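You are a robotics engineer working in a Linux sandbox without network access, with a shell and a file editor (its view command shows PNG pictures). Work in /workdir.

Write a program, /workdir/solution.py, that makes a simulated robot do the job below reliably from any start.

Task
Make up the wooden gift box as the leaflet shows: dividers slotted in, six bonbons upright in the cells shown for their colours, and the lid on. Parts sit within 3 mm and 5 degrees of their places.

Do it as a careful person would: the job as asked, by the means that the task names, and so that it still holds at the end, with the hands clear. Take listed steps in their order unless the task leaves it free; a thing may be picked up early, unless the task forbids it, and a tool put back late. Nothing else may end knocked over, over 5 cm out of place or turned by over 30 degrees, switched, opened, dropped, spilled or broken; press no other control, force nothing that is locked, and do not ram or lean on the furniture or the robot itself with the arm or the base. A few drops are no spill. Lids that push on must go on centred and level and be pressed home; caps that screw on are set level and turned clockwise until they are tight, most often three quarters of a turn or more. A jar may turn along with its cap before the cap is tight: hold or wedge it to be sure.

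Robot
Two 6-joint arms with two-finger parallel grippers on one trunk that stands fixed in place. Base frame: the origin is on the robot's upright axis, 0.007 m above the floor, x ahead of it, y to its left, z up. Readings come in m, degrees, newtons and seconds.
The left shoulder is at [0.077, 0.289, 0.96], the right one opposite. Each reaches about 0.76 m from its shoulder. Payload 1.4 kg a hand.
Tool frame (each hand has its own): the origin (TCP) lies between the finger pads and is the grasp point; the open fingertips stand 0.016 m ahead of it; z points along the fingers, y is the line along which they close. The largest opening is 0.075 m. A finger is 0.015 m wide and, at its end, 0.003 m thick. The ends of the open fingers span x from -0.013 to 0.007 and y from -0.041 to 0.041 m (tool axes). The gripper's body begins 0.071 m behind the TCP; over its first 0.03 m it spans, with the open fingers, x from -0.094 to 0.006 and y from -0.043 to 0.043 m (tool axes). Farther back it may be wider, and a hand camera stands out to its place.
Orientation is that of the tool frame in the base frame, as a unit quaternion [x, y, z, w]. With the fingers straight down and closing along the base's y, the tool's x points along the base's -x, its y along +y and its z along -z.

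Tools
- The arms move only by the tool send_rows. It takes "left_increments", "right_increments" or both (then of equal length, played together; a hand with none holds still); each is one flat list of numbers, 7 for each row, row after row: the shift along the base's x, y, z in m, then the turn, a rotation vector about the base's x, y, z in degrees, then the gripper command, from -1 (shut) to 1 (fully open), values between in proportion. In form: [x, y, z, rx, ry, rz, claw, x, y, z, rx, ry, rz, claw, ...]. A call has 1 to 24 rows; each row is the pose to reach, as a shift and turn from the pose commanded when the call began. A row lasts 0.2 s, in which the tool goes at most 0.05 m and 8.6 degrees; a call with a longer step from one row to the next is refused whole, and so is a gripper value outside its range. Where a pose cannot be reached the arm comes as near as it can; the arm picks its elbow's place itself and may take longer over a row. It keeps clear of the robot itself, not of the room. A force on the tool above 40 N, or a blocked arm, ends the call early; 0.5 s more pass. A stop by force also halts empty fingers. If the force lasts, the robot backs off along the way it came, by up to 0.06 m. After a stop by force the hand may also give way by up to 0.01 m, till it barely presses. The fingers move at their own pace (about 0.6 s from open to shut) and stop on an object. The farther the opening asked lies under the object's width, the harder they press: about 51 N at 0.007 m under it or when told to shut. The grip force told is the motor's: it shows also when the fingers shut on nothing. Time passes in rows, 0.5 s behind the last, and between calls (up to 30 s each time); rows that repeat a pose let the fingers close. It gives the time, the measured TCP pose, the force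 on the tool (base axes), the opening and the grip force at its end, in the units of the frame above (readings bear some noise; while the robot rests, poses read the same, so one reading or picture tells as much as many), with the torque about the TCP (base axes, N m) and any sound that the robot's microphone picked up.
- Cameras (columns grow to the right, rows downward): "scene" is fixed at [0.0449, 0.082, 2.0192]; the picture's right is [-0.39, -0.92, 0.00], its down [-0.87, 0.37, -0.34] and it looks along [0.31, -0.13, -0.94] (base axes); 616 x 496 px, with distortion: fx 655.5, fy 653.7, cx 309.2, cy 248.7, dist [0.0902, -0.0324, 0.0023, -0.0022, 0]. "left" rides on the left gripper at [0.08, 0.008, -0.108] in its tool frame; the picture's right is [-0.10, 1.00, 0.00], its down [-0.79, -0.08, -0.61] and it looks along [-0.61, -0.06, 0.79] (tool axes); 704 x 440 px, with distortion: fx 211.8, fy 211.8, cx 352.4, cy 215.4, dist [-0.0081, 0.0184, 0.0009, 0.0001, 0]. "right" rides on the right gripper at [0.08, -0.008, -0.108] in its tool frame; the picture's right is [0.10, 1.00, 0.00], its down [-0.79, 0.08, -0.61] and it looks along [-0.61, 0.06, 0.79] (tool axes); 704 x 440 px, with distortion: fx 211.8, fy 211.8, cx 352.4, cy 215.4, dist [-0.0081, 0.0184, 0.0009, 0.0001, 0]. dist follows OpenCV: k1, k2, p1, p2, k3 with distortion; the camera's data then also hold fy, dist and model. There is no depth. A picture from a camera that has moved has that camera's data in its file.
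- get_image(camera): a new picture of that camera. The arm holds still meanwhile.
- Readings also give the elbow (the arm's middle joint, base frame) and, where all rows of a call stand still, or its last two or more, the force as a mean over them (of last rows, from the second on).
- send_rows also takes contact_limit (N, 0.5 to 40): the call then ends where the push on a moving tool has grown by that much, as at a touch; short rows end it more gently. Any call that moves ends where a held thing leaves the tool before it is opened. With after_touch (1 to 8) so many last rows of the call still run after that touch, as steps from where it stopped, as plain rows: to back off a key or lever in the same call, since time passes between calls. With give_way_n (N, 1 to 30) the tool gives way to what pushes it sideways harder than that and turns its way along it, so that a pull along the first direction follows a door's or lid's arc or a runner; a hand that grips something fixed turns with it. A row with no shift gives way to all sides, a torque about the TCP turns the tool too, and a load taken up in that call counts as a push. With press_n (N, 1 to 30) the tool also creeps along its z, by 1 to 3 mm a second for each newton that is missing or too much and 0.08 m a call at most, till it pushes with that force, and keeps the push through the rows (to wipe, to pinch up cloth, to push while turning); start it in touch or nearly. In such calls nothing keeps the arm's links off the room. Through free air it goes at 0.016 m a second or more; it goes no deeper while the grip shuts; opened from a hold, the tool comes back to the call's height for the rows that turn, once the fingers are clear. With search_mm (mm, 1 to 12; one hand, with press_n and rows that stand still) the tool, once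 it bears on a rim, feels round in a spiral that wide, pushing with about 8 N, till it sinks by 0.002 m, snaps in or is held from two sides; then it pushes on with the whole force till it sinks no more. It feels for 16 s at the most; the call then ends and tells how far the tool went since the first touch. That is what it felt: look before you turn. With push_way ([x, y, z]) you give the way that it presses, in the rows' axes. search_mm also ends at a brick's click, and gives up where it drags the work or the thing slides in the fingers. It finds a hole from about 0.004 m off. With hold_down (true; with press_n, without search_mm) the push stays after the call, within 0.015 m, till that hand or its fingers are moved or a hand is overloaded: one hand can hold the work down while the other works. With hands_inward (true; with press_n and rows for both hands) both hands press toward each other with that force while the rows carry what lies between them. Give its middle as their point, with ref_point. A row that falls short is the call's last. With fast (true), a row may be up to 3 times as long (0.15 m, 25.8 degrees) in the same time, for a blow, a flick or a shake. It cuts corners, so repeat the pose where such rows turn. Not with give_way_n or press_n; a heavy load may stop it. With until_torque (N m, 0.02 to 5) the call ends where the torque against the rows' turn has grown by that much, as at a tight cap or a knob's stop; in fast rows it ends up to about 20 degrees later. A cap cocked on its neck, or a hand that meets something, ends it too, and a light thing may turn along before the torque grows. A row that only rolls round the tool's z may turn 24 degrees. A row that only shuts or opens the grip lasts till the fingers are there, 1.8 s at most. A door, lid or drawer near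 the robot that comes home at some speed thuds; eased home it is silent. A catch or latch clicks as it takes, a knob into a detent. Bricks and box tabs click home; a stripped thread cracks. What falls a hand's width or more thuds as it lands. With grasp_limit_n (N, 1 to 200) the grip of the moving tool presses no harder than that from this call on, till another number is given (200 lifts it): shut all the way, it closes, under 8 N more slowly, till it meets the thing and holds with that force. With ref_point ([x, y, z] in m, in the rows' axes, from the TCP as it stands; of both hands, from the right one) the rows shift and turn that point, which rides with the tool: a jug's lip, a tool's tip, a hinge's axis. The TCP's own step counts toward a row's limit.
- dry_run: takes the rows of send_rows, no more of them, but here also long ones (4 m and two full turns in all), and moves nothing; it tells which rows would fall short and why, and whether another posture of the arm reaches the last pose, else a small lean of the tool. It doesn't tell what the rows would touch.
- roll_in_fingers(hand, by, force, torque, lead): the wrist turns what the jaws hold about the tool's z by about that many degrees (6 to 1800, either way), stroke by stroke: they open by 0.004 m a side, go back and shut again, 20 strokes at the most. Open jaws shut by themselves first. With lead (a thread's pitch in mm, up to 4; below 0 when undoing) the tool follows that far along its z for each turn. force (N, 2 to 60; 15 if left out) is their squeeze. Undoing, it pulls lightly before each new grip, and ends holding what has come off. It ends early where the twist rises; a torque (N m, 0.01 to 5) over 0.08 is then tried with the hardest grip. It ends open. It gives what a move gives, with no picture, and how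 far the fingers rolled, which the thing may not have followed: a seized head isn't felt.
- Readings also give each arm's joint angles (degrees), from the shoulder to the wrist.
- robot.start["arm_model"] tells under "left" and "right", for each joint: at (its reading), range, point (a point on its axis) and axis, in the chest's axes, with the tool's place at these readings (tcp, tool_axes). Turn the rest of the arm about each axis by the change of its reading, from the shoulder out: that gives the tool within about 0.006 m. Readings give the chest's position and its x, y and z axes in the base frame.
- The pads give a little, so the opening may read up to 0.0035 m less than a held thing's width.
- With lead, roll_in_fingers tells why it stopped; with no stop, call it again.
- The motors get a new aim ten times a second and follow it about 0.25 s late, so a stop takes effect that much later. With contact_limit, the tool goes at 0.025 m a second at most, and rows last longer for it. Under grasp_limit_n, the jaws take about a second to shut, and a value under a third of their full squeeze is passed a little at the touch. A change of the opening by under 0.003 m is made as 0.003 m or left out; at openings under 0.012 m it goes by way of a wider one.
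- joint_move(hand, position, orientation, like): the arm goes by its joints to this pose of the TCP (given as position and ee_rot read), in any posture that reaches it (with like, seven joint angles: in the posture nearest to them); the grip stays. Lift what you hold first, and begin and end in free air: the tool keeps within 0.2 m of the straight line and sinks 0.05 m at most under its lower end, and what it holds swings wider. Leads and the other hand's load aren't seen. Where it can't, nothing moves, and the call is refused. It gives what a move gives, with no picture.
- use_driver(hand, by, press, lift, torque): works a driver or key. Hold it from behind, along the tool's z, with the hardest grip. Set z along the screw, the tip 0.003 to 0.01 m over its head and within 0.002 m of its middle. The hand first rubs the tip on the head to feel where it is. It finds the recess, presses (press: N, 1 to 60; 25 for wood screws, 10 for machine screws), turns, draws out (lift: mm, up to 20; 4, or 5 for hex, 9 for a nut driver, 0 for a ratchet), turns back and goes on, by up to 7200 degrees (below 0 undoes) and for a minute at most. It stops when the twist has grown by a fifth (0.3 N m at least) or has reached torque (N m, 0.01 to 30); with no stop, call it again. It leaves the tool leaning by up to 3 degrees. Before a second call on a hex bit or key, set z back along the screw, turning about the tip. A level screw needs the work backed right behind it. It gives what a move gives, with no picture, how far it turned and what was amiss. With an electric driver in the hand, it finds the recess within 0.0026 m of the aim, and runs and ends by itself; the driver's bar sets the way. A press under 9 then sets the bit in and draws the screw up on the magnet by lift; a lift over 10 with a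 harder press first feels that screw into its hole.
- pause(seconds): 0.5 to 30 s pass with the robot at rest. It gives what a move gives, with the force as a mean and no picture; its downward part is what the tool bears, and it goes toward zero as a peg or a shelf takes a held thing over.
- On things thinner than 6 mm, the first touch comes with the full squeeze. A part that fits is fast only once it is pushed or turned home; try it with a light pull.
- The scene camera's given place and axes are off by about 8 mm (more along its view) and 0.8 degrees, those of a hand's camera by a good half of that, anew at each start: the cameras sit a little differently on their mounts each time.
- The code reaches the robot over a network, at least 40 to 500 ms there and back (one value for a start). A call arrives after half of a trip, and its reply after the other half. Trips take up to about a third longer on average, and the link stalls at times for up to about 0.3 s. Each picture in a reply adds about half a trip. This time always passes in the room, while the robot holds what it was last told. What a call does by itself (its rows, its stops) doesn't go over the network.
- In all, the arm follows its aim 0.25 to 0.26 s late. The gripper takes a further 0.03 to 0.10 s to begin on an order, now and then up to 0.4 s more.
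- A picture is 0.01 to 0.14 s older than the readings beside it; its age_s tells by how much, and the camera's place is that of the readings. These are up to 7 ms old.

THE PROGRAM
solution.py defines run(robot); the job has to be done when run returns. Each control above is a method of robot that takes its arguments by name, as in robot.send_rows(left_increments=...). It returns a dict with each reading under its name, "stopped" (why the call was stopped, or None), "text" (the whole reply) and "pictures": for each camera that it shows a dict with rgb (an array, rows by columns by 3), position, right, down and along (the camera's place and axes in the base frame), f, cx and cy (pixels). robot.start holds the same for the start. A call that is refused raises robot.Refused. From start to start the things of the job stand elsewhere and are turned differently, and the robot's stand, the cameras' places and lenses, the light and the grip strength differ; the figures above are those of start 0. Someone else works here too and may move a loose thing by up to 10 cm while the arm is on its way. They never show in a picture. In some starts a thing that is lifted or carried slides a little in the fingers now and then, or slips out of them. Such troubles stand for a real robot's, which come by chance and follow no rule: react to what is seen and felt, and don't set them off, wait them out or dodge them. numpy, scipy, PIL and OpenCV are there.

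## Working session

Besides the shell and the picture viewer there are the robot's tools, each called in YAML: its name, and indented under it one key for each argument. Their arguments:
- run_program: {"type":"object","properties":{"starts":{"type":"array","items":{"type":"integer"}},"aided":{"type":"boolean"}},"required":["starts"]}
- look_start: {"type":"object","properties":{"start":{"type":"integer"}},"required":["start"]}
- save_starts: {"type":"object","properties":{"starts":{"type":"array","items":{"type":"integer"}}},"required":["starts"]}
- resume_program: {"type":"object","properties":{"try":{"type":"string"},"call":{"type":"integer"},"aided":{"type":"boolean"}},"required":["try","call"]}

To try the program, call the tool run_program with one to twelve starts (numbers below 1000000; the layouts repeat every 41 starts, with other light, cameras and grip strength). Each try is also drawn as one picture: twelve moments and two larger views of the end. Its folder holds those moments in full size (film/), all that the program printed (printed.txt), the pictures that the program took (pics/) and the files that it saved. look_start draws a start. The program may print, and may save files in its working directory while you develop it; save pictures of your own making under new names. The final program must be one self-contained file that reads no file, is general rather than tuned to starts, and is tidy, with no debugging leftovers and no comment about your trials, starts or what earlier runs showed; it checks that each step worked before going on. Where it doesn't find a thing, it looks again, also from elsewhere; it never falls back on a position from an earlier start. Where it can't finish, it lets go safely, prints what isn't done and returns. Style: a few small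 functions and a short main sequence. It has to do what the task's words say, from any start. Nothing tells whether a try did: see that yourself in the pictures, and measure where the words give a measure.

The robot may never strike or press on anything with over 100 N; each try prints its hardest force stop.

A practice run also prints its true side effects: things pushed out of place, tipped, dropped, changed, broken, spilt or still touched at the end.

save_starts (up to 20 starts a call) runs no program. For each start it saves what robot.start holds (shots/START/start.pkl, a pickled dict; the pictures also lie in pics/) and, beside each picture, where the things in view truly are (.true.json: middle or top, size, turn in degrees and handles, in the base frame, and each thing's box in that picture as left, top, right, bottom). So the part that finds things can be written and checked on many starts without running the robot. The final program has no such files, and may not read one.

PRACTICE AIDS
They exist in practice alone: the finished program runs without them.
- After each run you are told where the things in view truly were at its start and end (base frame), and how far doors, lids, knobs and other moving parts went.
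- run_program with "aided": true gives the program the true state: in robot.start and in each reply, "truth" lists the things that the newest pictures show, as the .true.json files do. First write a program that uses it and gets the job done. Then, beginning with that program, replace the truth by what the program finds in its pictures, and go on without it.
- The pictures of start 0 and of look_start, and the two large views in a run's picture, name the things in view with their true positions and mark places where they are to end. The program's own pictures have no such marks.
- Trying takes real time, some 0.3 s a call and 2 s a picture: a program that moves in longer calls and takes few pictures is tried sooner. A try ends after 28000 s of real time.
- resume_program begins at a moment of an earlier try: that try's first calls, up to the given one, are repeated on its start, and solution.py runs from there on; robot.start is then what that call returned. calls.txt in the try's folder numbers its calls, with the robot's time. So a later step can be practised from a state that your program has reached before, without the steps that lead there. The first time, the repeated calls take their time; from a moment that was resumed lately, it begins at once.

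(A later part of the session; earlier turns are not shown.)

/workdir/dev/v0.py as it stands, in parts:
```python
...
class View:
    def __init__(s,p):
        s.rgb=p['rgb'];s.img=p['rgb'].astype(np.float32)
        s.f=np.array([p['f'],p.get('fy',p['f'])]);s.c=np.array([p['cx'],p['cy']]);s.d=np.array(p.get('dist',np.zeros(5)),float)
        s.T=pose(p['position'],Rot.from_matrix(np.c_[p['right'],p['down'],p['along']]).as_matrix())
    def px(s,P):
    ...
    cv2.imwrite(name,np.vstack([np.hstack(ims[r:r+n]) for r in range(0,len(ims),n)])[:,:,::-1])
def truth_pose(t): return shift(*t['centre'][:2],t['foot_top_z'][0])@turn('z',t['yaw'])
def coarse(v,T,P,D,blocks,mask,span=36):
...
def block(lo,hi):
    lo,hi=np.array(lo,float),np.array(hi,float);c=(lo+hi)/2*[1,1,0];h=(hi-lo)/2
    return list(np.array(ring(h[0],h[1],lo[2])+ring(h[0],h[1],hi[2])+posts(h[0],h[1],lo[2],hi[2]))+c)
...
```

View /workdir/tmp/a.png

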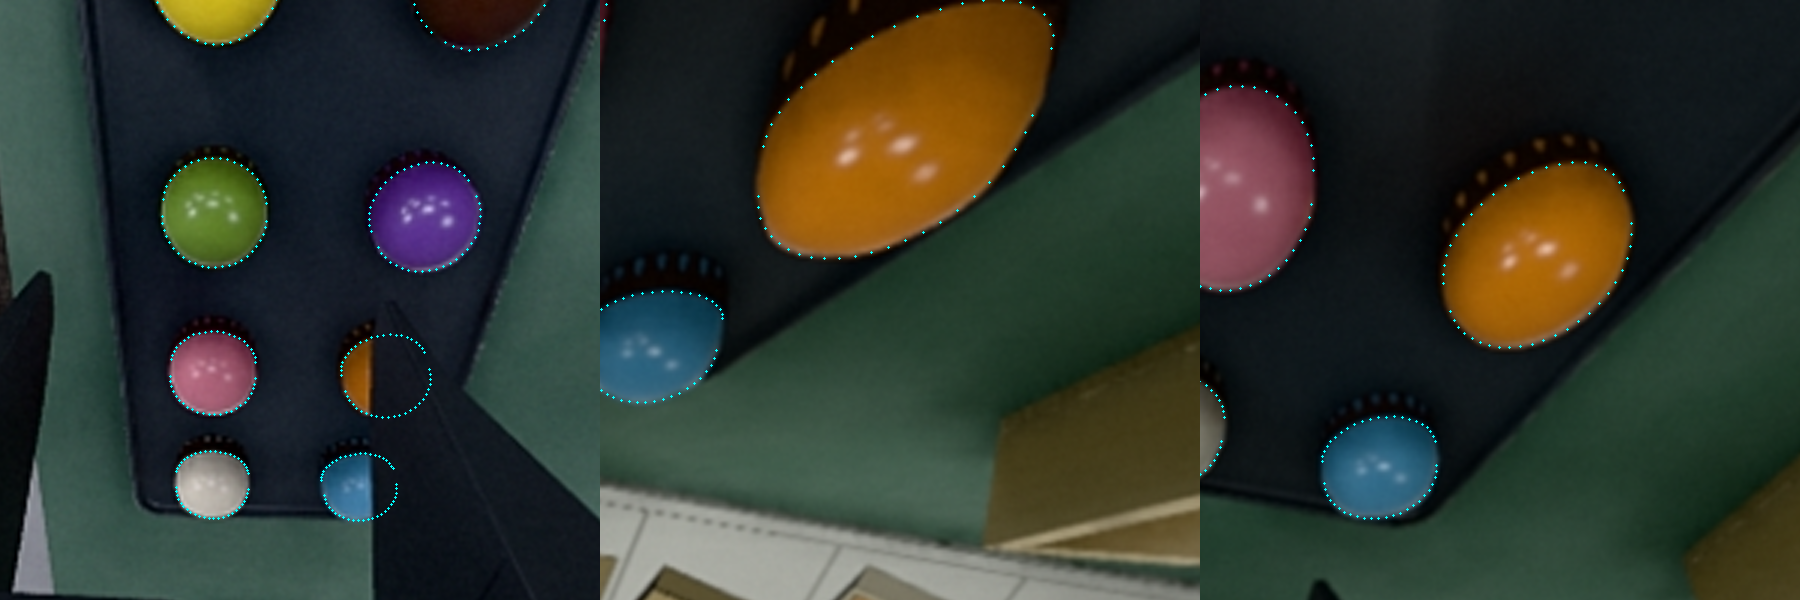

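```bash
cd /workdir && df -h . | tail -1 && mkdir -p src && cat > src/a_geom.py <<'E'
"""Make up the bonbon gift box: dividers in, six bonbons in their cells, lid on.

Lengths are in mm, angles in degrees, and a pose is a 4 x 4 matrix. The arms' readings are too
rough for these fits, so each part is steered by the hand's camera: the outlines of the part, of
the box and of the fingers are fitted to its pictures.
"""
from functools import cached_property

import cv2
import numpy as np
from numpy.linalg import inv, norm
from scipy.spatial.transform import Rotation


class Trouble(Exception):
    """A step did not go as planned."""


# ------------------------------------------------------------------------------------- poses

def pose(position, axes=np.eye(3)):
    position = np.asarray(position, float)
    result = np.zeros(position.shape[:-1] + (4, 4))
    result[..., :3, :3], result[..., :3, 3], result[..., 3, 3] = axes, position, 1
    return result


def displaced(offsets):
    """The poses for rows of three shifts and a rotation vector."""
    offsets = np.array(offsets, float)
    return pose(offsets[..., :3], Rotation.from_rotvec(offsets[..., 3:], degrees=True).as_matrix())


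def offsets_of(frame):
    return np.r_[frame[:3, 3], Rotation.from_matrix(frame[:3, :3]).as_rotvec(degrees=True)]


def shift(x=0, y=0, z=0):
    return pose([x, y, z])


def turn(x=0, y=0, z=0, about=(0, 0, 0)):
    return displaced([*about, x, y, z]) @ pose(-np.array(about))


def moved(frames, points):
    return np.asarray(points, float) @ frames[..., :3, :3].swapaxes(-1, -2) + frames[..., None, :3, 3]


def heading(frame):
    return np.degrees(np.arctan2(-frame[0, 1], frame[1, 1]))


def lean(frame):
    return np.degrees(np.arccos(np.clip(frame[2, 2], -1, 1)))


def wrapped(angle):
    return (angle + 180) % 360 - 180


def grid(*ranges):
    return np.stack(np.meshgrid(*ranges, indexing="ij"), -1).reshape(-1, len(ranges)).astype(float)


E
cat > src/b_shapes.py <<'E'
# ------------------------------------------------------------------------------------ shapes

# Brightness, red over green and green over blue (logarithms, less those of the green table
# top), each with its tolerance.
COLOURS = {
    "table": ((0.0, 0.0, 0.0), (0.7, 0.13, 0.14)),
    "wood": ((0.35, 0.40, 0.30), (0.9, 0.16, 0.32)),
    "slat": ((-0.1, 0.66, 0.65), (0.8, 0.18, 0.60)),
    "ribbon": ((-0.1, 1.45, 0.25), (0.8, 0.50, 0.50)),
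    "brown": ((-0.7, 0.73, 0.20), (0.55, 0.32, 0.30)),
    "green": ((0.15, 0.04, 0.90), (0.7, 0.17, 0.50)),
    "orange": ((0.45, 0.75, 1.15), (0.6, 0.20, 0.40)),
    "pink": ((0.3, 0.80, -0.28), (0.75, 0.35, 0.22)),
    "purple": ((-0.35, 0.80, -1.0), (0.8, 0.50, 0.55)),
    "white": ((0.6, 0.29, -0.07), (0.6, 0.12, 0.12)),
}
RIM, FLOOR = 40.0, 5.0              # heights in the box
CELL_X, CELL_Y = 44.4, 22.45        # middle of a corner cell
LONG, SHORT, SLAT = 67.5, 42.9, 18.0    # half lengths and height of the dividers
PLUG, LID_TOP = 7.5, 12.5           # heights on the lid
TIP = 16.0                          # from the tool's origin to the fingertips
RACK_SLOTS = [shift(x, 0, 12) @ turn(z=90) for x in (-40, 0, 40)]


def ring(x, y, z):
    corners = [(-x, -y, z), (x, -y, z), (x, y, z), (-x, y, z)]
    return [(corners[i - 1], corners[i]) for i in range(4)]


def cuboid(x, y, low, high):
    posts = [((a, b, low), (a, b, high)) for a in (-x, x) for b in (-y, y)]
    return ring(x, y, low) + ring(x, y, high) + posts


def along(edges, step=2.5, least=4):
    """Points spread over the edges, and the direction of the edge at each."""
    points, ways = [], []
    for start, end in np.array(edges, float):
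        count = max(least, int(norm(end - start) / step))
        points.append(np.linspace(start, end, count + 2)[1:-1])
        ways.append(np.tile((end - start) / norm(end - start), (count, 1)))
    return np.vstack(points), np.vstack(ways)


def dots(edges):
    return along(edges, step=16, least=3)[0]


class Solid:
    """A thing made of blocks: its edges, and the spots that show (+) or lack (-) a colour.

    Its frame lies in the middle of its underside, x along its length and z up.
    """

    def __init__(self, blocks, edges, spots, headings=np.arange(0, 180, 12)):
        self.blocks, self.edges = np.array(blocks, float), np.array(edges, float)
        self.spots, self.headings = spots, headings
        self.points, self.ways = along(edges)

    def hides(self, points, eye):
        """Which of the points lie behind this thing, as seen from the eye."""
        rays = (eye - points)[:, None] + 1e-9
        low = (self.blocks.min(1) + 0.1 - points[:, None]) / rays
        high = (self.blocks.max(1) - 0.1 - points[:, None]) / rays
        enters, leaves = np.minimum(low, high).max(2), np.maximum(low, high).min(2)
        return (np.maximum(enters, 0) < leaves).any(1)

    def outline(self, eye):
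        shown = ~self.hides(self.points, eye)
        return self.points[shown], self.ways[shown]

    def hulls(self, eye):
        return [grid(*block.T) for block in self.blocks]


class Dome:
    """A bonbon: a flattened ball above the rim of its paper cup."""

    headings = np.zeros(1)
    middle, radii, cup = np.array([0, 0, 14.8]), np.array([14.15, 14.15, 9.95]), (14.4, 8.5)

    def __init__(self, colour):
        angles = np.linspace(0, 2 * np.pi, 12, endpoint=False)
        circle = np.c_[np.cos(angles), np.sin(angles), 0 * angles]
        self.spots = [(colour, np.vstack([circle * 11, circle[::3] * 4]) + self.middle, 1),
                      (colour, circle * 21 + self.middle, -1)]

    def outline(self, eye):
        sight = (eye - self.middle) / self.radii
        right = np.cross([0, 0, 1], sight) / norm(sight[:2])
        up, near = np.cross(sight, right) / norm(sight), np.cross(right, [0, 0, 1])
        angles = np.linspace(0.05, np.pi - 0.05, 30)[:, None]
        cos, sin = np.cos(angles), np.sin(angles)
        top = sight / (sight @ sight) + np.sqrt(1 - 1 / (sight @ sight)) * (cos * right + sin * up)
        rim = self.cup[0] * (cos * right + sin * near) + [0, 0, self.cup[1]]
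        return (np.vstack([top * self.radii + self.middle, rim]),
                np.vstack([(cos * up - sin * right) * self.radii / 14, cos * near - sin * right]))

    def hulls(self, eye):
        points = self.outline(eye)[0]
        return [np.vstack([points, points * [1, 1, 0]])]


def box_shape():
    walls = [[(-72, s * 43.4, 0), (72, s * 50.4, RIM)] for s in (-1, 1)]
    walls += [[(s * 64.8, -50.4, 0), (s * 72, 50.4, RIM)] for s in (-1, 1)]
    grooves = [((s * 64.8, y, RIM), (s * 72, y, RIM)) for s in (-1, 1) for y in (-3.7, 3.7)]
    spots = [("wood", dots(ring(68.4, 46.9, RIM)), 1),
             ("wood", dots(ring(78, 56, RIM) + ring(78, 56, 0)), -1),
             ("ribbon", grid([-8, 8], [-35, -20, 20, 35], [RIM]), -0.5)]
    return Solid(walls + [[(-72, -50.4, 0), (72, 50.4, FLOOR)]],
                 cuboid(72, 50.4, 0.5, RIM) + ring(64.8, 43.4, RIM) + grooves, spots)


def lid_shape():
    blocks = [[(-72, -50.4, PLUG), (72, 50.4, LID_TOP)], [(-23.6, -6.6, LID_TOP), (23.6, 6.6, 28)]]
    ribbon = [((x, -50.4, LID_TOP), (x, 50.4, LID_TOP)) for x in (-17.9, 17.9)]
    spots = [("wood", grid([-66, -48, -30, 30, 48, 66], [-45, -22, 22, 45], [LID_TOP]), 1),
             ("ribbon", grid([-9, 9], [-45, -30, 30, 45], [LID_TOP]), 1),
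             ("wood", dots(ring(80, 58, LID_TOP)), -1)]
    return Solid(blocks, cuboid(72, 50.4, PLUG, LID_TOP) + cuboid(23.6, 6.6, LID_TOP, 28) + ribbon,
                 spots)


def divider_shape(half, notches=()):
    marks = [((x + side, -1.5, SLAT), (x + side, 1.5, SLAT)) for x in notches for side in (-3.4, 3.4)]
    spots = [("slat", dots([((-half, 0, z), (half, 0, z)) for z in (12, 17)]), 1),
             ("slat", dots(ring(half + 10, 12, 12)), -1)]
    return Solid([[(-half, -1.5, 0), (half, 1.5, SLAT)]], cuboid(half, 1.5, 0, SLAT) + marks, spots)


def rack_shape(dividers):
    """The rack together with these (shape, pose in the rack) dividers."""
    blocks, edges = [[(-55, -25, 0), (55, 25, 17.8)]], cuboid(55, 25, 0.3, 17.8)
    inside, outside = [], []
    for shape, slot in dividers:
        blocks.append(moved(slot, shape.blocks[0]))
        edges += [moved(slot, edge) for edge in shape.edges]
        inside.append(moved(slot, shape.spots[0][1]))
        outside.append(moved(slot, shape.spots[1][1]))
    spots = [("slat", np.vstack(inside), 1), ("slat", np.vstack(outside), -0.5),
             ("table", dots(ring(50, 20, 17.8)), -0.7), ("table", dots(ring(66, 36, 9)), 0.4)]
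    return Solid(blocks, edges, spots, headings=np.arange(0, 360, 10))


def finger_corners(opening, side):
    """The corners of a finger's outline in the tool frame: down its back, up its outer side."""
    corners = np.array([(-33.7, 0.9, -16.1), (-6.7, 0, TIP), (6, 0, TIP), (6, 2.7, TIP),
                        (6.2, 7.4, -11.3), (6.1, 15.7, -31.1)])
    return (corners + [0, opening / 2, 0]) * [1, side, 1]


BOX, LID = box_shape(), lid_shape()


E
cat > src/c_vision.py <<'E'
# ------------------------------------------------------------------------------------ seeing

FREE = (20, 20, 20, 5, 5, 10)       # how far a fit may stray from its first guess


def camera_pose(picture):
    axes = np.c_[picture["right"], picture["down"], picture["along"]]
    return pose(np.array(picture["position"]) * 1000, Rotation.from_matrix(axes).as_matrix())


def blurred(image, sigma):
    return cv2.GaussianBlur(image, (0, 0), sigma)


def sample(image, pixels, method=cv2.INTER_LINEAR):
    """The image's values at these places; zero outside it."""
    flat = pixels.reshape(-1, pixels.shape[-2], 2).astype(np.float32)
    parts = [cv2.remap(image, flat[i:i + 30000], None, method) for i in range(0, len(flat), 30000)]
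    return np.concatenate(parts).reshape(pixels.shape[:-1] + image.shape[2:])


class View:
    """A picture, the pose of its camera, and which of its pixels nothing known covers."""

    def __init__(self, picture, camera):
        self.picture, self.camera = picture, camera
        self.rgb = picture["rgb"].astype(np.float32)
        self.clear = np.zeros(self.rgb.shape[:2], np.float32)
        self.clear[4:-4, 4:-4] = 1
        self.colour_maps = {}

    def pixels(self, frames, points):
        seen = moved(inv(self.camera) @ frames, points)
        depth = np.maximum(seen[..., 2], 1)
        x, y = np.clip(seen[..., 0] / depth, -4, 4), np.clip(seen[..., 1] / depth, -4, 4)
        lens, r = self.picture, x * x + y * y
        k1, k2, p1, p2, k3 = lens.get("dist", np.zeros(5))
        within = np.minimum(r, 4)
        gain = 1 + within * (k1 + within * (k2 + within * k3))
        u = x * gain + 2 * p1 * x * y + p2 * (r + 2 * x * x)
        v = y * gain + 2 * p2 * x * y + p1 * (r + 2 * y * y)
        return np.stack([u * lens["f"] + lens["cx"], v * lens.get("fy", lens["f"]) + lens["cy"]], -1)

    def eye(self, frame):
        return (inv(frame) @ self.camera)[:3, 3]

    def cover(self, frame, hulls, border=2):
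        for points in hulls:
            polygon = cv2.convexHull(self.pixels(frame, points).round().astype(np.int32))
            cv2.fillConvexPoly(self.clear, polygon, 0)
            cv2.polylines(self.clear, [polygon], True, 0, 2 * border)

    def shows(self, pixels):
        return sample(self.clear, pixels) > 0.9

    @cached_property
    def tones(self):
        """Colours measured against the green table top, which takes out the camera's cast."""
        red, green, blue = cv2.split(np.log(blurred(self.rgb, 1) + 12))
        tones = np.dstack([(red + green) / 2, red - green, green - blue])
        some = tones[::3, ::3].reshape(-1, 3)
        some = some[(some[:, 0] > 3.7) & (some[:, 2] > -0.1) & (some[:, 2] < 0.5)]
        if len(some) < 100:
            raise Trouble("the picture shows no table")
        table = np.median(some[some[:, 1] < np.percentile(some[:, 1], 4) + 0.08], 0)
        return np.minimum(tones - table, np.float32([9, 1.5, 1.2]))

    def colour(self, name):
        """From 1 where a pixel has this colour to -1 where it has not; 0 where it is covered."""
        if name not in self.colour_maps:
            middle, spread = np.float32(COLOURS[name])
            distance = (((self.tones - middle) / spread) ** 2).sum(2)
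            self.colour_maps[name] = (2 / (1 + distance ** 3) - 1) * self.clear
        return self.colour_maps[name]

    @cached_property
    def edge_field(self):
        """Strength and direction of the picture's edges, as products of the gradient."""
        smooth = blurred(self.rgb, 0.8)
        dx, dy = cv2.Sobel(smooth, -1, 1, 0) / 8, cv2.Sobel(smooth, -1, 0, 1) / 8
        field = np.dstack([(dx * dx).sum(2), 2 * (dx * dy).sum(2), (dy * dy).sum(2)])
        return field * (self.clear / (field[..., 0] + field[..., 2] + 100))[..., None]

    def project(self, shape, frame):
        """The shape's visible outline: points, their pixels, and the normals in the picture."""
        points, ways = shape.outline(self.eye(frame))
        pixels = self.pixels(frame, points)
        run = self.pixels(frame, points + ways) - pixels
        normals = run[:, ::-1] * [1, -1] / (norm(run, axis=1, keepdims=True) + 1e-9)
        shown = self.shows(pixels)
        if shown.sum() < max(12, len(shown) / 6):
            raise Trouble("too little of it is in view")
        return points[shown], pixels[shown], normals[shown]

    def edges_near(self, pixels, normals, reach):
        """How far along each normal the likeliest edge lies, and how strong it is."""
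        steps = np.arange(-reach - 1.5, reach + 1.6, 0.5)
        lines = pixels[:, None] + steps[:, None] * normals[:, None]
        beside = (normals[:, ::-1] * [1, -1])[:, None]
        profile = sum(sample(self.rgb, lines + k * beside, cv2.INTER_CUBIC) for k in (-1, 0, 1)) / 3
        slope = norm(profile[:, 2:] - profile[:, :-2], axis=2)
        before, here, after, steps = slope[:, :-2], slope[:, 1:-1], slope[:, 2:], steps[2:-2]
        peaks = here * ((here >= before) & (here > after) & self.shows(lines[:, 2:-2]))
        best = np.arange(len(peaks)), (peaks * np.exp(-(steps / reach) ** 2)).argmax(1)
        bend = np.minimum(before[best] - 2 * here[best] + after[best], -1e-3)
        return steps[best[1]] + np.clip((before[best] - after[best]) / bend, -1, 1) / 4, peaks[best]


def colour_score(view, shape, frames):
    """How well the colours suit the shape at each of these poses, from -1 to 1."""
    total = sum(weight * sample(view.colour(colour), view.pixels(frames, points)).mean(-1)
                for colour, points, weight in shape.spots)
    return total / sum(abs(weight) for _, _, weight in shape.spots)


def colour_share(view, shape, frame):
    """The share of the shape's visible surface that has its main colour."""
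    colour, points, _ = shape.spots[0]
    pixels = view.pixels(frame, points)
    return (sample(view.colour(colour), pixels) > 0).sum() / max(view.shows(pixels).sum(), 1)


def fit(view, shape, guess, freedom=FREE, reaches=(5, 3, 2, 1.5)):
    """Pull the shape's outline onto the picture's edges: its pose and the share that matches."""
    offsets, stiffness = np.zeros(6), 1 / np.square(freedom, dtype=float)
    for reach in reaches:
        points, pixels, normals = view.project(shape, guess @ displaced(offsets))
        gaps, strength = view.edges_near(pixels, normals, reach)
        nudged = view.pixels(guess @ displaced(offsets + 0.01 * np.eye(6)), points)
        slopes = ((nudged - pixels) * normals).sum(2).T / 0.01
        trust, step = np.clip((strength - 4) / 25, 0, 1), np.zeros(6)
        for scale in (reach / 2, reach / 3, reach / 4, reach / 5):
            weights = trust / (1 + ((gaps - slopes @ step) / scale) ** 2) * 4
            step = np.linalg.solve(slopes.T * weights @ slopes + np.diag(stiffness),
                                   slopes.T * weights @ gaps - stiffness * offsets)
        offsets += step
    return guess @ displaced(offsets), np.mean((abs(gaps - slopes @ step) < 0.7) & (strength > 6))


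def home_in(view, shape, guess):
    """The pose near the guess that colours and edges support best, found on ever finer grids."""
    turning = len(shape.headings) > 1
    for step, count in ((6, 4), (2, 2)):
        points, _, normals = view.project(shape, guess)
        points, (nx, ny) = points[::2], normals[::2].T
        eye = view.eye(guess)
        pixel = norm(eye) / view.picture["f"]
        across = np.arange(-count, count + 1) * step * min(pixel, 1.0)
        turns = np.arange(-2, 3) * step / 2 if turning else [0]
        offsets = grid(across, across, np.array([-1, 0, 1]) * step * 0.008, [0], [0], turns)
        offsets[:, :3] = offsets[:, :3] * [1, 1, 0] + offsets[:, 2:3] * eye
        frames = guess @ displaced(offsets)
        field = sample(blurred(view.edge_field, step / 2 / max(pixel, 1)), view.pixels(frames, points))
        edges = (field * np.c_[nx * nx, nx * ny, ny * ny]).sum(2).mean(1)
        guess = frames[(2 * edges + colour_score(view, shape, frames)).argmax()]
    return guess


def sweep(view, shape, rest):
    """The likeliest poses of the shape anywhere on the table, lying as `rest` does."""
    places = grid(np.arange(150, 820, 7), np.arange(-520, 620, 7), [0])
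    colour, points, _ = shape.spots[0]
    near = cv2.dilate(view.colour(colour), np.ones((3, 3)))
    pixels = view.pixels(rest, points[:1]) * 0 + view.pixels(np.eye(4), places + moved(rest, points).mean(0) * [0, 0, 1])
    hits = (sample(near, pixels[:, None]) > 0).reshape(96, -1).astype(np.uint8)
    size = 2 * int(norm(points[:, :2], axis=1).min() / 7) + 1
    places = places[cv2.dilate(hits, np.ones((size, size))).ravel() > 0]
    if not len(places):
        return []
    frames = np.concatenate([pose(places) @ turn(z=angle) @ rest for angle in shape.headings])
    scores = np.concatenate([colour_score(view, shape, frames[i:i + 4000])
                             for i in range(0, len(frames), 4000)])
    found = []
    while len(found) < 3 and scores.max() > 0.25:
        found.append(frames[scores.argmax()])
        apart = norm(frames[:, :2, 3] - found[-1][:2, 3], axis=1)
        scores[(apart < 20) & (frames[:, :3, 0] @ found[-1][:3, 0] > 0.8)] = -1
    return found


def best_match(view, shape, guesses, freedom=FREE):
    """The best pose that any of the guesses leads to and its quality; no pose if none is sound."""
    best, best_quality = None, 0.55
    for guess in guesses:
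        try:
            frame, quality = fit(view, shape, home_in(view, shape, guess), freedom)
        except Trouble:
            continue
        sound = abs(frame[2, 3] - guess[2, 3]) < 12 + 0.08 * norm(view.eye(guess))
        sound &= lean(inv(guess) @ frame) < 12 and colour_share(view, shape, frame) > 0.5
        if sound and quality > best_quality:
            best, best_quality = frame, quality
    return best, best_quality


def find_mount(pictures, listed, opening):
    """Where the camera truly sits on its hand, from the dark fingers in its pictures."""
    view = View({**pictures[0], "rgb": np.max([p["rgb"] for p in pictures], 0)}, listed)
    chains = [finger_corners(opening, side)[::side] for side in (-1, 1)]
    fingers = Solid([[(0, 0, 90), (1, 1, 91)]], [e for c in chains for e in zip(c, c[1:])], [])
    fingers.points, fingers.ways = along(fingers.edges, least=10)
    points, _, normals = view.project(fingers, np.eye(4))
    frames = pose(grid(*[np.arange(-13.5, 14, 1.5)] * 3))
    pixels, light = view.pixels(frames, points), np.log(blurred(view.rgb[..., 1], 1) + 10)
    contrast = sample(light, pixels - 2 * normals) - sample(light, pixels + 2 * normals)
    guess = frames[np.minimum(contrast, 0.6).mean(1).argmax()]
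    tool, quality = fit(view, fingers, guess, (5, 5, 5, 0.3, 0.3, 0.3), (3, 2, 1.5))
    if quality < 0.7:
        raise Trouble("a hand's camera does not show its fingers clearly")
    return inv(tool) @ listed


E
cat > dev/u.py <<'E'
import sys,glob,pickle,json,os,time
exec(''.join(open(f).read() for f in sorted(glob.glob('/workdir/src/*.py'))))
np.set_printoptions(precision=1,suppress=True,linewidth=200)
def tpose(t): return shift(t['centre'][0]*1e3,t['centre'][1]*1e3,t['foot_top_z'][0]*1e3)@turn(z=t['yaw'])
def draw(v,items,k=2,crop=None,text=''):
    im=cv2.resize(v.picture['rgb'],None,fx=k,fy=k,interpolation=cv2.INTER_CUBIC);al=[]
    for shape,T,col in items:
        if T is None: continue
        try: uv=v.project(shape,T)[1]
        except Trouble: uv=v.pixels(T,shape.outline(v.eye(T))[0])
        al.append(uv)
        for u in uv: cv2.circle(im,tuple(int(round(a)) for a in (u+.5)*k-.5),int(k>=2),col,-1)
    if crop:
        c=((al[0].min(0)+al[0].max(0))/2*k).astype(int) if al else np.array([352,150])*k;w,h=crop
        x0=int(np.clip(c[0]-w//2,0,im.shape[1]-w));y0=int(np.clip(c[1]-h//2,0,im.shape[0]-h));im=im[y0:y0+h,x0:x0+w]
    im=np.ascontiguousarray(im);cv2.putText(im,str(text),(3,16),0,.55,(255,255,0),2)
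    return im
def sheet(ims,n,name='/workdir/tmp/a.png'):
    ims=list(ims)
    while len(ims)%n: ims.append(ims[0]*0)
    cv2.imwrite(name,np.vstack([np.hstack(ims[r:r+n]) for r in range(0,len(ims),n)])[:,:,::-1])
E
cat > dev/t14.py <<'E'
from u import *
RACK=rack_shape([(divider_shape(LONG,(-22.2,22.2)),RACK_SLOTS[0])]+[(divider_shape(SHORT),s) for s in RACK_SLOTS[1:]])
SH={'wooden gift box':BOX,'gift box lid':LID,'slat rack':RACK,**{c+' bonbon':Dome(c) for c in 'brown green orange pink purple white'.split()}}
L=pickle.load(open('runs/006_start20/log.pkl','rb'))
d=pickle.load(open('shots/20/start.pkl','rb'))
rd=lambda d,s:pose(np.array(d[s+'_position'])*1e3,Rotation.from_quat(d[s+'_ee_rot']).as_matrix())
M=inv(rd(d,'left'))@camera_pose(d['pictures']['left'])
for idx in([2,3],[34],[2,16,28,32],[15,18,24]): print(offsets_of(find_mount([L[i][1]['pictures']['left'] for i in idx],M,75.1)),offsets_of(M))
t0=time.time()
for i in range(0,40,2):
    d=pickle.load(open(f'shots/{i}/start.pkl','rb'));out=f'{i:2d}'
    TT={t['name']:t for c in('left','right','scene') for t in json.load(open(f'shots/{i}/pics/000_{c}.true.json'))['things']}
    V=[View(d['pictures'][c],camera_pose(d['pictures'][c])) for c in('left','right')]
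    for n,s in SH.items():
        out+=' |'
        for v in V:
            T,q=best_match(v,s,sweep(v,s,shift(z=740)),(20,20,20,.1,.1,.1) if 'bonbon' in n else FREE)
            out+='   -   ' if T is None else ' %2d/%3d'%(min(q*100,99),norm((T-tpose(TT[n]))[:3,3]) if n in TT else -1)
    print(out)
print(time.time()-t0)
E
python3 dev/t14.py
```

```text
/dev/vda        252G  1.9G   80G   3% /Traceback (most recent call last):
  File "/workdir/dev/t14.py", line 8, in <module>
    for idx in([2,3],[34],[2,16,28,32],[15,18,24]): print(offsets_of(find_mount([L[i][1]['pictures']['left'] for i in idx],M,75.1)),offsets_of(M))
                                                                     ~~~~~~~~~~^^^^^^^^^^^^^^^^^^^^^^^^^^^^^^^^^^^^^^^^^^^^^^^^^^^
  File "<string>", line 429, in find_mount
u.Trouble: a hand's camera does not show its fingers clearly
```

```bash
cd /workdir && ls . src dev runs && cat src/a_geom.py src/b_shapes.py
```

```text
.:
dev
pics
runs
shots
solution.py
src
start0
tmp

dev:
t1.py
t10.py
t11.py
t12.py
t13.py
t14.py
t2.py
t3.py
t4.py
t5.py
t6.py
t7.py
t8.py
t9.py
u.py
v0.py
x1.py
x2.py
x3.py
xlib.py

runs:
003_start5
005_start5
006_start20
007_start30

src:
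a_geom.py
b_shapes.py
c_vision.py
"""Make up the bonbon gift box: dividers in, six bonbons in their cells, lid on.

Lengths are in mm, angles in degrees, and a pose is a 4 x 4 matrix. The arms' readings are too
rough for these fits, so each part is steered by the hand's camera: the outlines of the part, of
the box and of the fingers are fitted to its pictures.
"""
from functools import cached_property

import cv2
import numpy as np
from numpy.linalg import inv, norm
from scipy.spatial.transform import Rotation


class Trouble(Exception):
    """A step did not go as planned."""


# ------------------------------------------------------------------------------------- poses

def pose(position, axes=np.eye(3)):
    position = np.asarray(position, float)
    result = np.zeros(position.shape[:-1] + (4, 4))
    result[..., :3, :3], result[..., :3, 3], result[..., 3, 3] = axes, position, 1
    return result


def displaced(offsets):
    """The poses for rows of three shifts and a rotation vector."""
    offsets = np.array(offsets, float)
    return pose(offsets[..., :3], Rotation.from_rotvec(offsets[..., 3:], degrees=True).as_matrix())


def offsets_of(frame):
    return np.r_[frame[:3, 3], Rotation.from_matrix(frame[:3, :3]).as_rotvec(degrees=True)]


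def shift(x=0, y=0, z=0):
    return pose([x, y, z])


def turn(x=0, y=0, z=0, about=(0, 0, 0)):
    return displaced([*about, x, y, z]) @ pose(-np.array(about))


def moved(frames, points):
    return np.asarray(points, float) @ frames[..., :3, :3].swapaxes(-1, -2) + frames[..., None, :3, 3]


def heading(frame):
    return np.degrees(np.arctan2(-frame[0, 1], frame[1, 1]))


def lean(frame):
    return np.degrees(np.arccos(np.clip(frame[2, 2], -1, 1)))


def wrapped(angle):
    return (angle + 180) % 360 - 180


def grid(*ranges):
    return np.stack(np.meshgrid(*ranges, indexing="ij"), -1).reshape(-1, len(ranges)).astype(float)


# ------------------------------------------------------------------------------------ shapes

# Brightness, red over green and green over blue (logarithms, less those of the green table
# top), each with its tolerance.
COLOURS = {
    "table": ((0.0, 0.0, 0.0), (0.7, 0.13, 0.14)),
    "wood": ((0.35, 0.40, 0.30), (0.9, 0.16, 0.32)),
    "slat": ((-0.1, 0.66, 0.65), (0.8, 0.18, 0.60)),
    "ribbon": ((-0.1, 1.45, 0.25), (0.8, 0.50, 0.50)),
    "brown": ((-0.7, 0.73, 0.20), (0.55, 0.32, 0.30)),
    "green": ((0.15, 0.04, 0.90), (0.7, 0.17, 0.50)),
    "orange": ((0.45, 0.75, 1.15), (0.6, 0.20, 0.40)),
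    "pink": ((0.3, 0.80, -0.28), (0.75, 0.35, 0.22)),
    "purple": ((-0.35, 0.80, -1.0), (0.8, 0.50, 0.55)),
    "white": ((0.6, 0.29, -0.07), (0.6, 0.12, 0.12)),
}
RIM, FLOOR = 40.0, 5.0              # heights in the box
CELL_X, CELL_Y = 44.4, 22.45        # middle of a corner cell
LONG, SHORT, SLAT = 67.5, 42.9, 18.0    # half lengths and height of the dividers
PLUG, LID_TOP = 7.5, 12.5           # heights on the lid
TIP = 16.0                          # from the tool's origin to the fingertips
RACK_SLOTS = [shift(x, 0, 12) @ turn(z=90) for x in (-40, 0, 40)]


def ring(x, y, z):
    corners = [(-x, -y, z), (x, -y, z), (x, y, z), (-x, y, z)]
    return [(corners[i - 1], corners[i]) for i in range(4)]


def cuboid(x, y, low, high):
    posts = [((a, b, low), (a, b, high)) for a in (-x, x) for b in (-y, y)]
    return ring(x, y, low) + ring(x, y, high) + posts


def along(edges, step=2.5, least=4):
    """Points spread over the edges, and the direction of the edge at each."""
    points, ways = [], []
    for start, end in np.array(edges, float):
        count = max(least, int(norm(end - start) / step))
        points.append(np.linspace(start, end, count + 2)[1:-1])
        ways.append(np.tile((end - start) / norm(end - start), (count, 1)))
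    return np.vstack(points), np.vstack(ways)


def dots(edges):
    return along(edges, step=16, least=3)[0]


class Solid:
    """A thing made of blocks: its edges, and the spots that show (+) or lack (-) a colour.

    Its frame lies in the middle of its underside, x along its length and z up.
    """

    def __init__(self, blocks, edges, spots, headings=np.arange(0, 180, 12)):
        self.blocks, self.edges = np.array(blocks, float), np.array(edges, float)
        self.spots, self.headings = spots, headings
        self.points, self.ways = along(edges)

    def hides(self, points, eye):
        """Which of the points lie behind this thing, as seen from the eye."""
        rays = (eye - points)[:, None] + 1e-9
        low = (self.blocks.min(1) + 0.1 - points[:, None]) / rays
        high = (self.blocks.max(1) - 0.1 - points[:, None]) / rays
        enters, leaves = np.minimum(low, high).max(2), np.maximum(low, high).min(2)
        return (np.maximum(enters, 0) < leaves).any(1)

    def outline(self, eye):
        shown = ~self.hides(self.points, eye)
        return self.points[shown], self.ways[shown]

    def hulls(self, eye):
        return [grid(*block.T) for block in self.blocks]


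class Dome:
    """A bonbon: a flattened ball above the rim of its paper cup."""

    headings = np.zeros(1)
    middle, radii, cup = np.array([0, 0, 14.8]), np.array([14.15, 14.15, 9.95]), (14.4, 8.5)

    def __init__(self, colour):
        angles = np.linspace(0, 2 * np.pi, 12, endpoint=False)
        circle = np.c_[np.cos(angles), np.sin(angles), 0 * angles]
        self.spots = [(colour, np.vstack([circle * 11, circle[::3] * 4]) + self.middle, 1),
                      (colour, circle * 21 + self.middle, -1)]

    def outline(self, eye):
        sight = (eye - self.middle) / self.radii
        right = np.cross([0, 0, 1], sight) / norm(sight[:2])
        up, near = np.cross(sight, right) / norm(sight), np.cross(right, [0, 0, 1])
        angles = np.linspace(0.05, np.pi - 0.05, 30)[:, None]
        cos, sin = np.cos(angles), np.sin(angles)
        top = sight / (sight @ sight) + np.sqrt(1 - 1 / (sight @ sight)) * (cos * right + sin * up)
        rim = self.cup[0] * (cos * right + sin * near) + [0, 0, self.cup[1]]
        return (np.vstack([top * self.radii + self.middle, rim]),
                np.vstack([(cos * up - sin * right) * self.radii / 14, cos * near - sin * right]))

    def hulls(self, eye):
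        points = self.outline(eye)[0]
        return [np.vstack([points, points * [1, 1, 0]])]


def box_shape():
    walls = [[(-72, s * 43.4, 0), (72, s * 50.4, RIM)] for s in (-1, 1)]
    walls += [[(s * 64.8, -50.4, 0), (s * 72, 50.4, RIM)] for s in (-1, 1)]
    grooves = [((s * 64.8, y, RIM), (s * 72, y, RIM)) for s in (-1, 1) for y in (-3.7, 3.7)]
    spots = [("wood", dots(ring(68.4, 46.9, RIM)), 1),
             ("wood", dots(ring(78, 56, RIM) + ring(78, 56, 0)), -1),
             ("ribbon", grid([-8, 8], [-35, -20, 20, 35], [RIM]), -0.5)]
    return Solid(walls + [[(-72, -50.4, 0), (72, 50.4, FLOOR)]],
                 cuboid(72, 50.4, 0.5, RIM) + ring(64.8, 43.4, RIM) + grooves, spots)


def lid_shape():
    blocks = [[(-72, -50.4, PLUG), (72, 50.4, LID_TOP)], [(-23.6, -6.6, LID_TOP), (23.6, 6.6, 28)]]
    ribbon = [((x, -50.4, LID_TOP), (x, 50.4, LID_TOP)) for x in (-17.9, 17.9)]
    spots = [("wood", grid([-66, -48, -30, 30, 48, 66], [-45, -22, 22, 45], [LID_TOP]), 1),
             ("ribbon", grid([-9, 9], [-45, -30, 30, 45], [LID_TOP]), 1),
             ("wood", dots(ring(80, 58, LID_TOP)), -1)]
    return Solid(blocks, cuboid(72, 50.4, PLUG, LID_TOP) + cuboid(23.6, 6.6, LID_TOP, 28) + ribbon,
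                 spots)


def divider_shape(half, notches=()):
    marks = [((x + side, -1.5, SLAT), (x + side, 1.5, SLAT)) for x in notches for side in (-3.4, 3.4)]
    spots = [("slat", dots([((-half, 0, z), (half, 0, z)) for z in (12, 17)]), 1),
             ("slat", dots(ring(half + 10, 12, 12)), -1)]
    return Solid([[(-half, -1.5, 0), (half, 1.5, SLAT)]], cuboid(half, 1.5, 0, SLAT) + marks, spots)


def rack_shape(dividers):
    """The rack together with these (shape, pose in the rack) dividers."""
    blocks, edges = [[(-55, -25, 0), (55, 25, 17.8)]], cuboid(55, 25, 0.3, 17.8)
    inside, outside = [], []
    for shape, slot in dividers:
        blocks.append(moved(slot, shape.blocks[0]))
        edges += [moved(slot, edge) for edge in shape.edges]
        inside.append(moved(slot, shape.spots[0][1]))
        outside.append(moved(slot, shape.spots[1][1]))
    spots = [("slat", np.vstack(inside), 1), ("slat", np.vstack(outside), -0.5),
             ("table", dots(ring(50, 20, 17.8)), -0.7), ("table", dots(ring(66, 36, 9)), 0.4)]
    return Solid(blocks, edges, spots, headings=np.arange(0, 360, 10))


def finger_corners(opening, side):
    """The corners of a finger's outline in the tool frame: down its back, up its outer side."""
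    corners = np.array([(-33.7, 0.9, -16.1), (-6.7, 0, TIP), (6, 0, TIP), (6, 2.7, TIP),
                        (6.2, 7.4, -11.3), (6.1, 15.7, -31.1)])
    return (corners + [0, opening / 2, 0]) * [1, side, 1]


BOX, LID = box_shape(), lid_shape()
```

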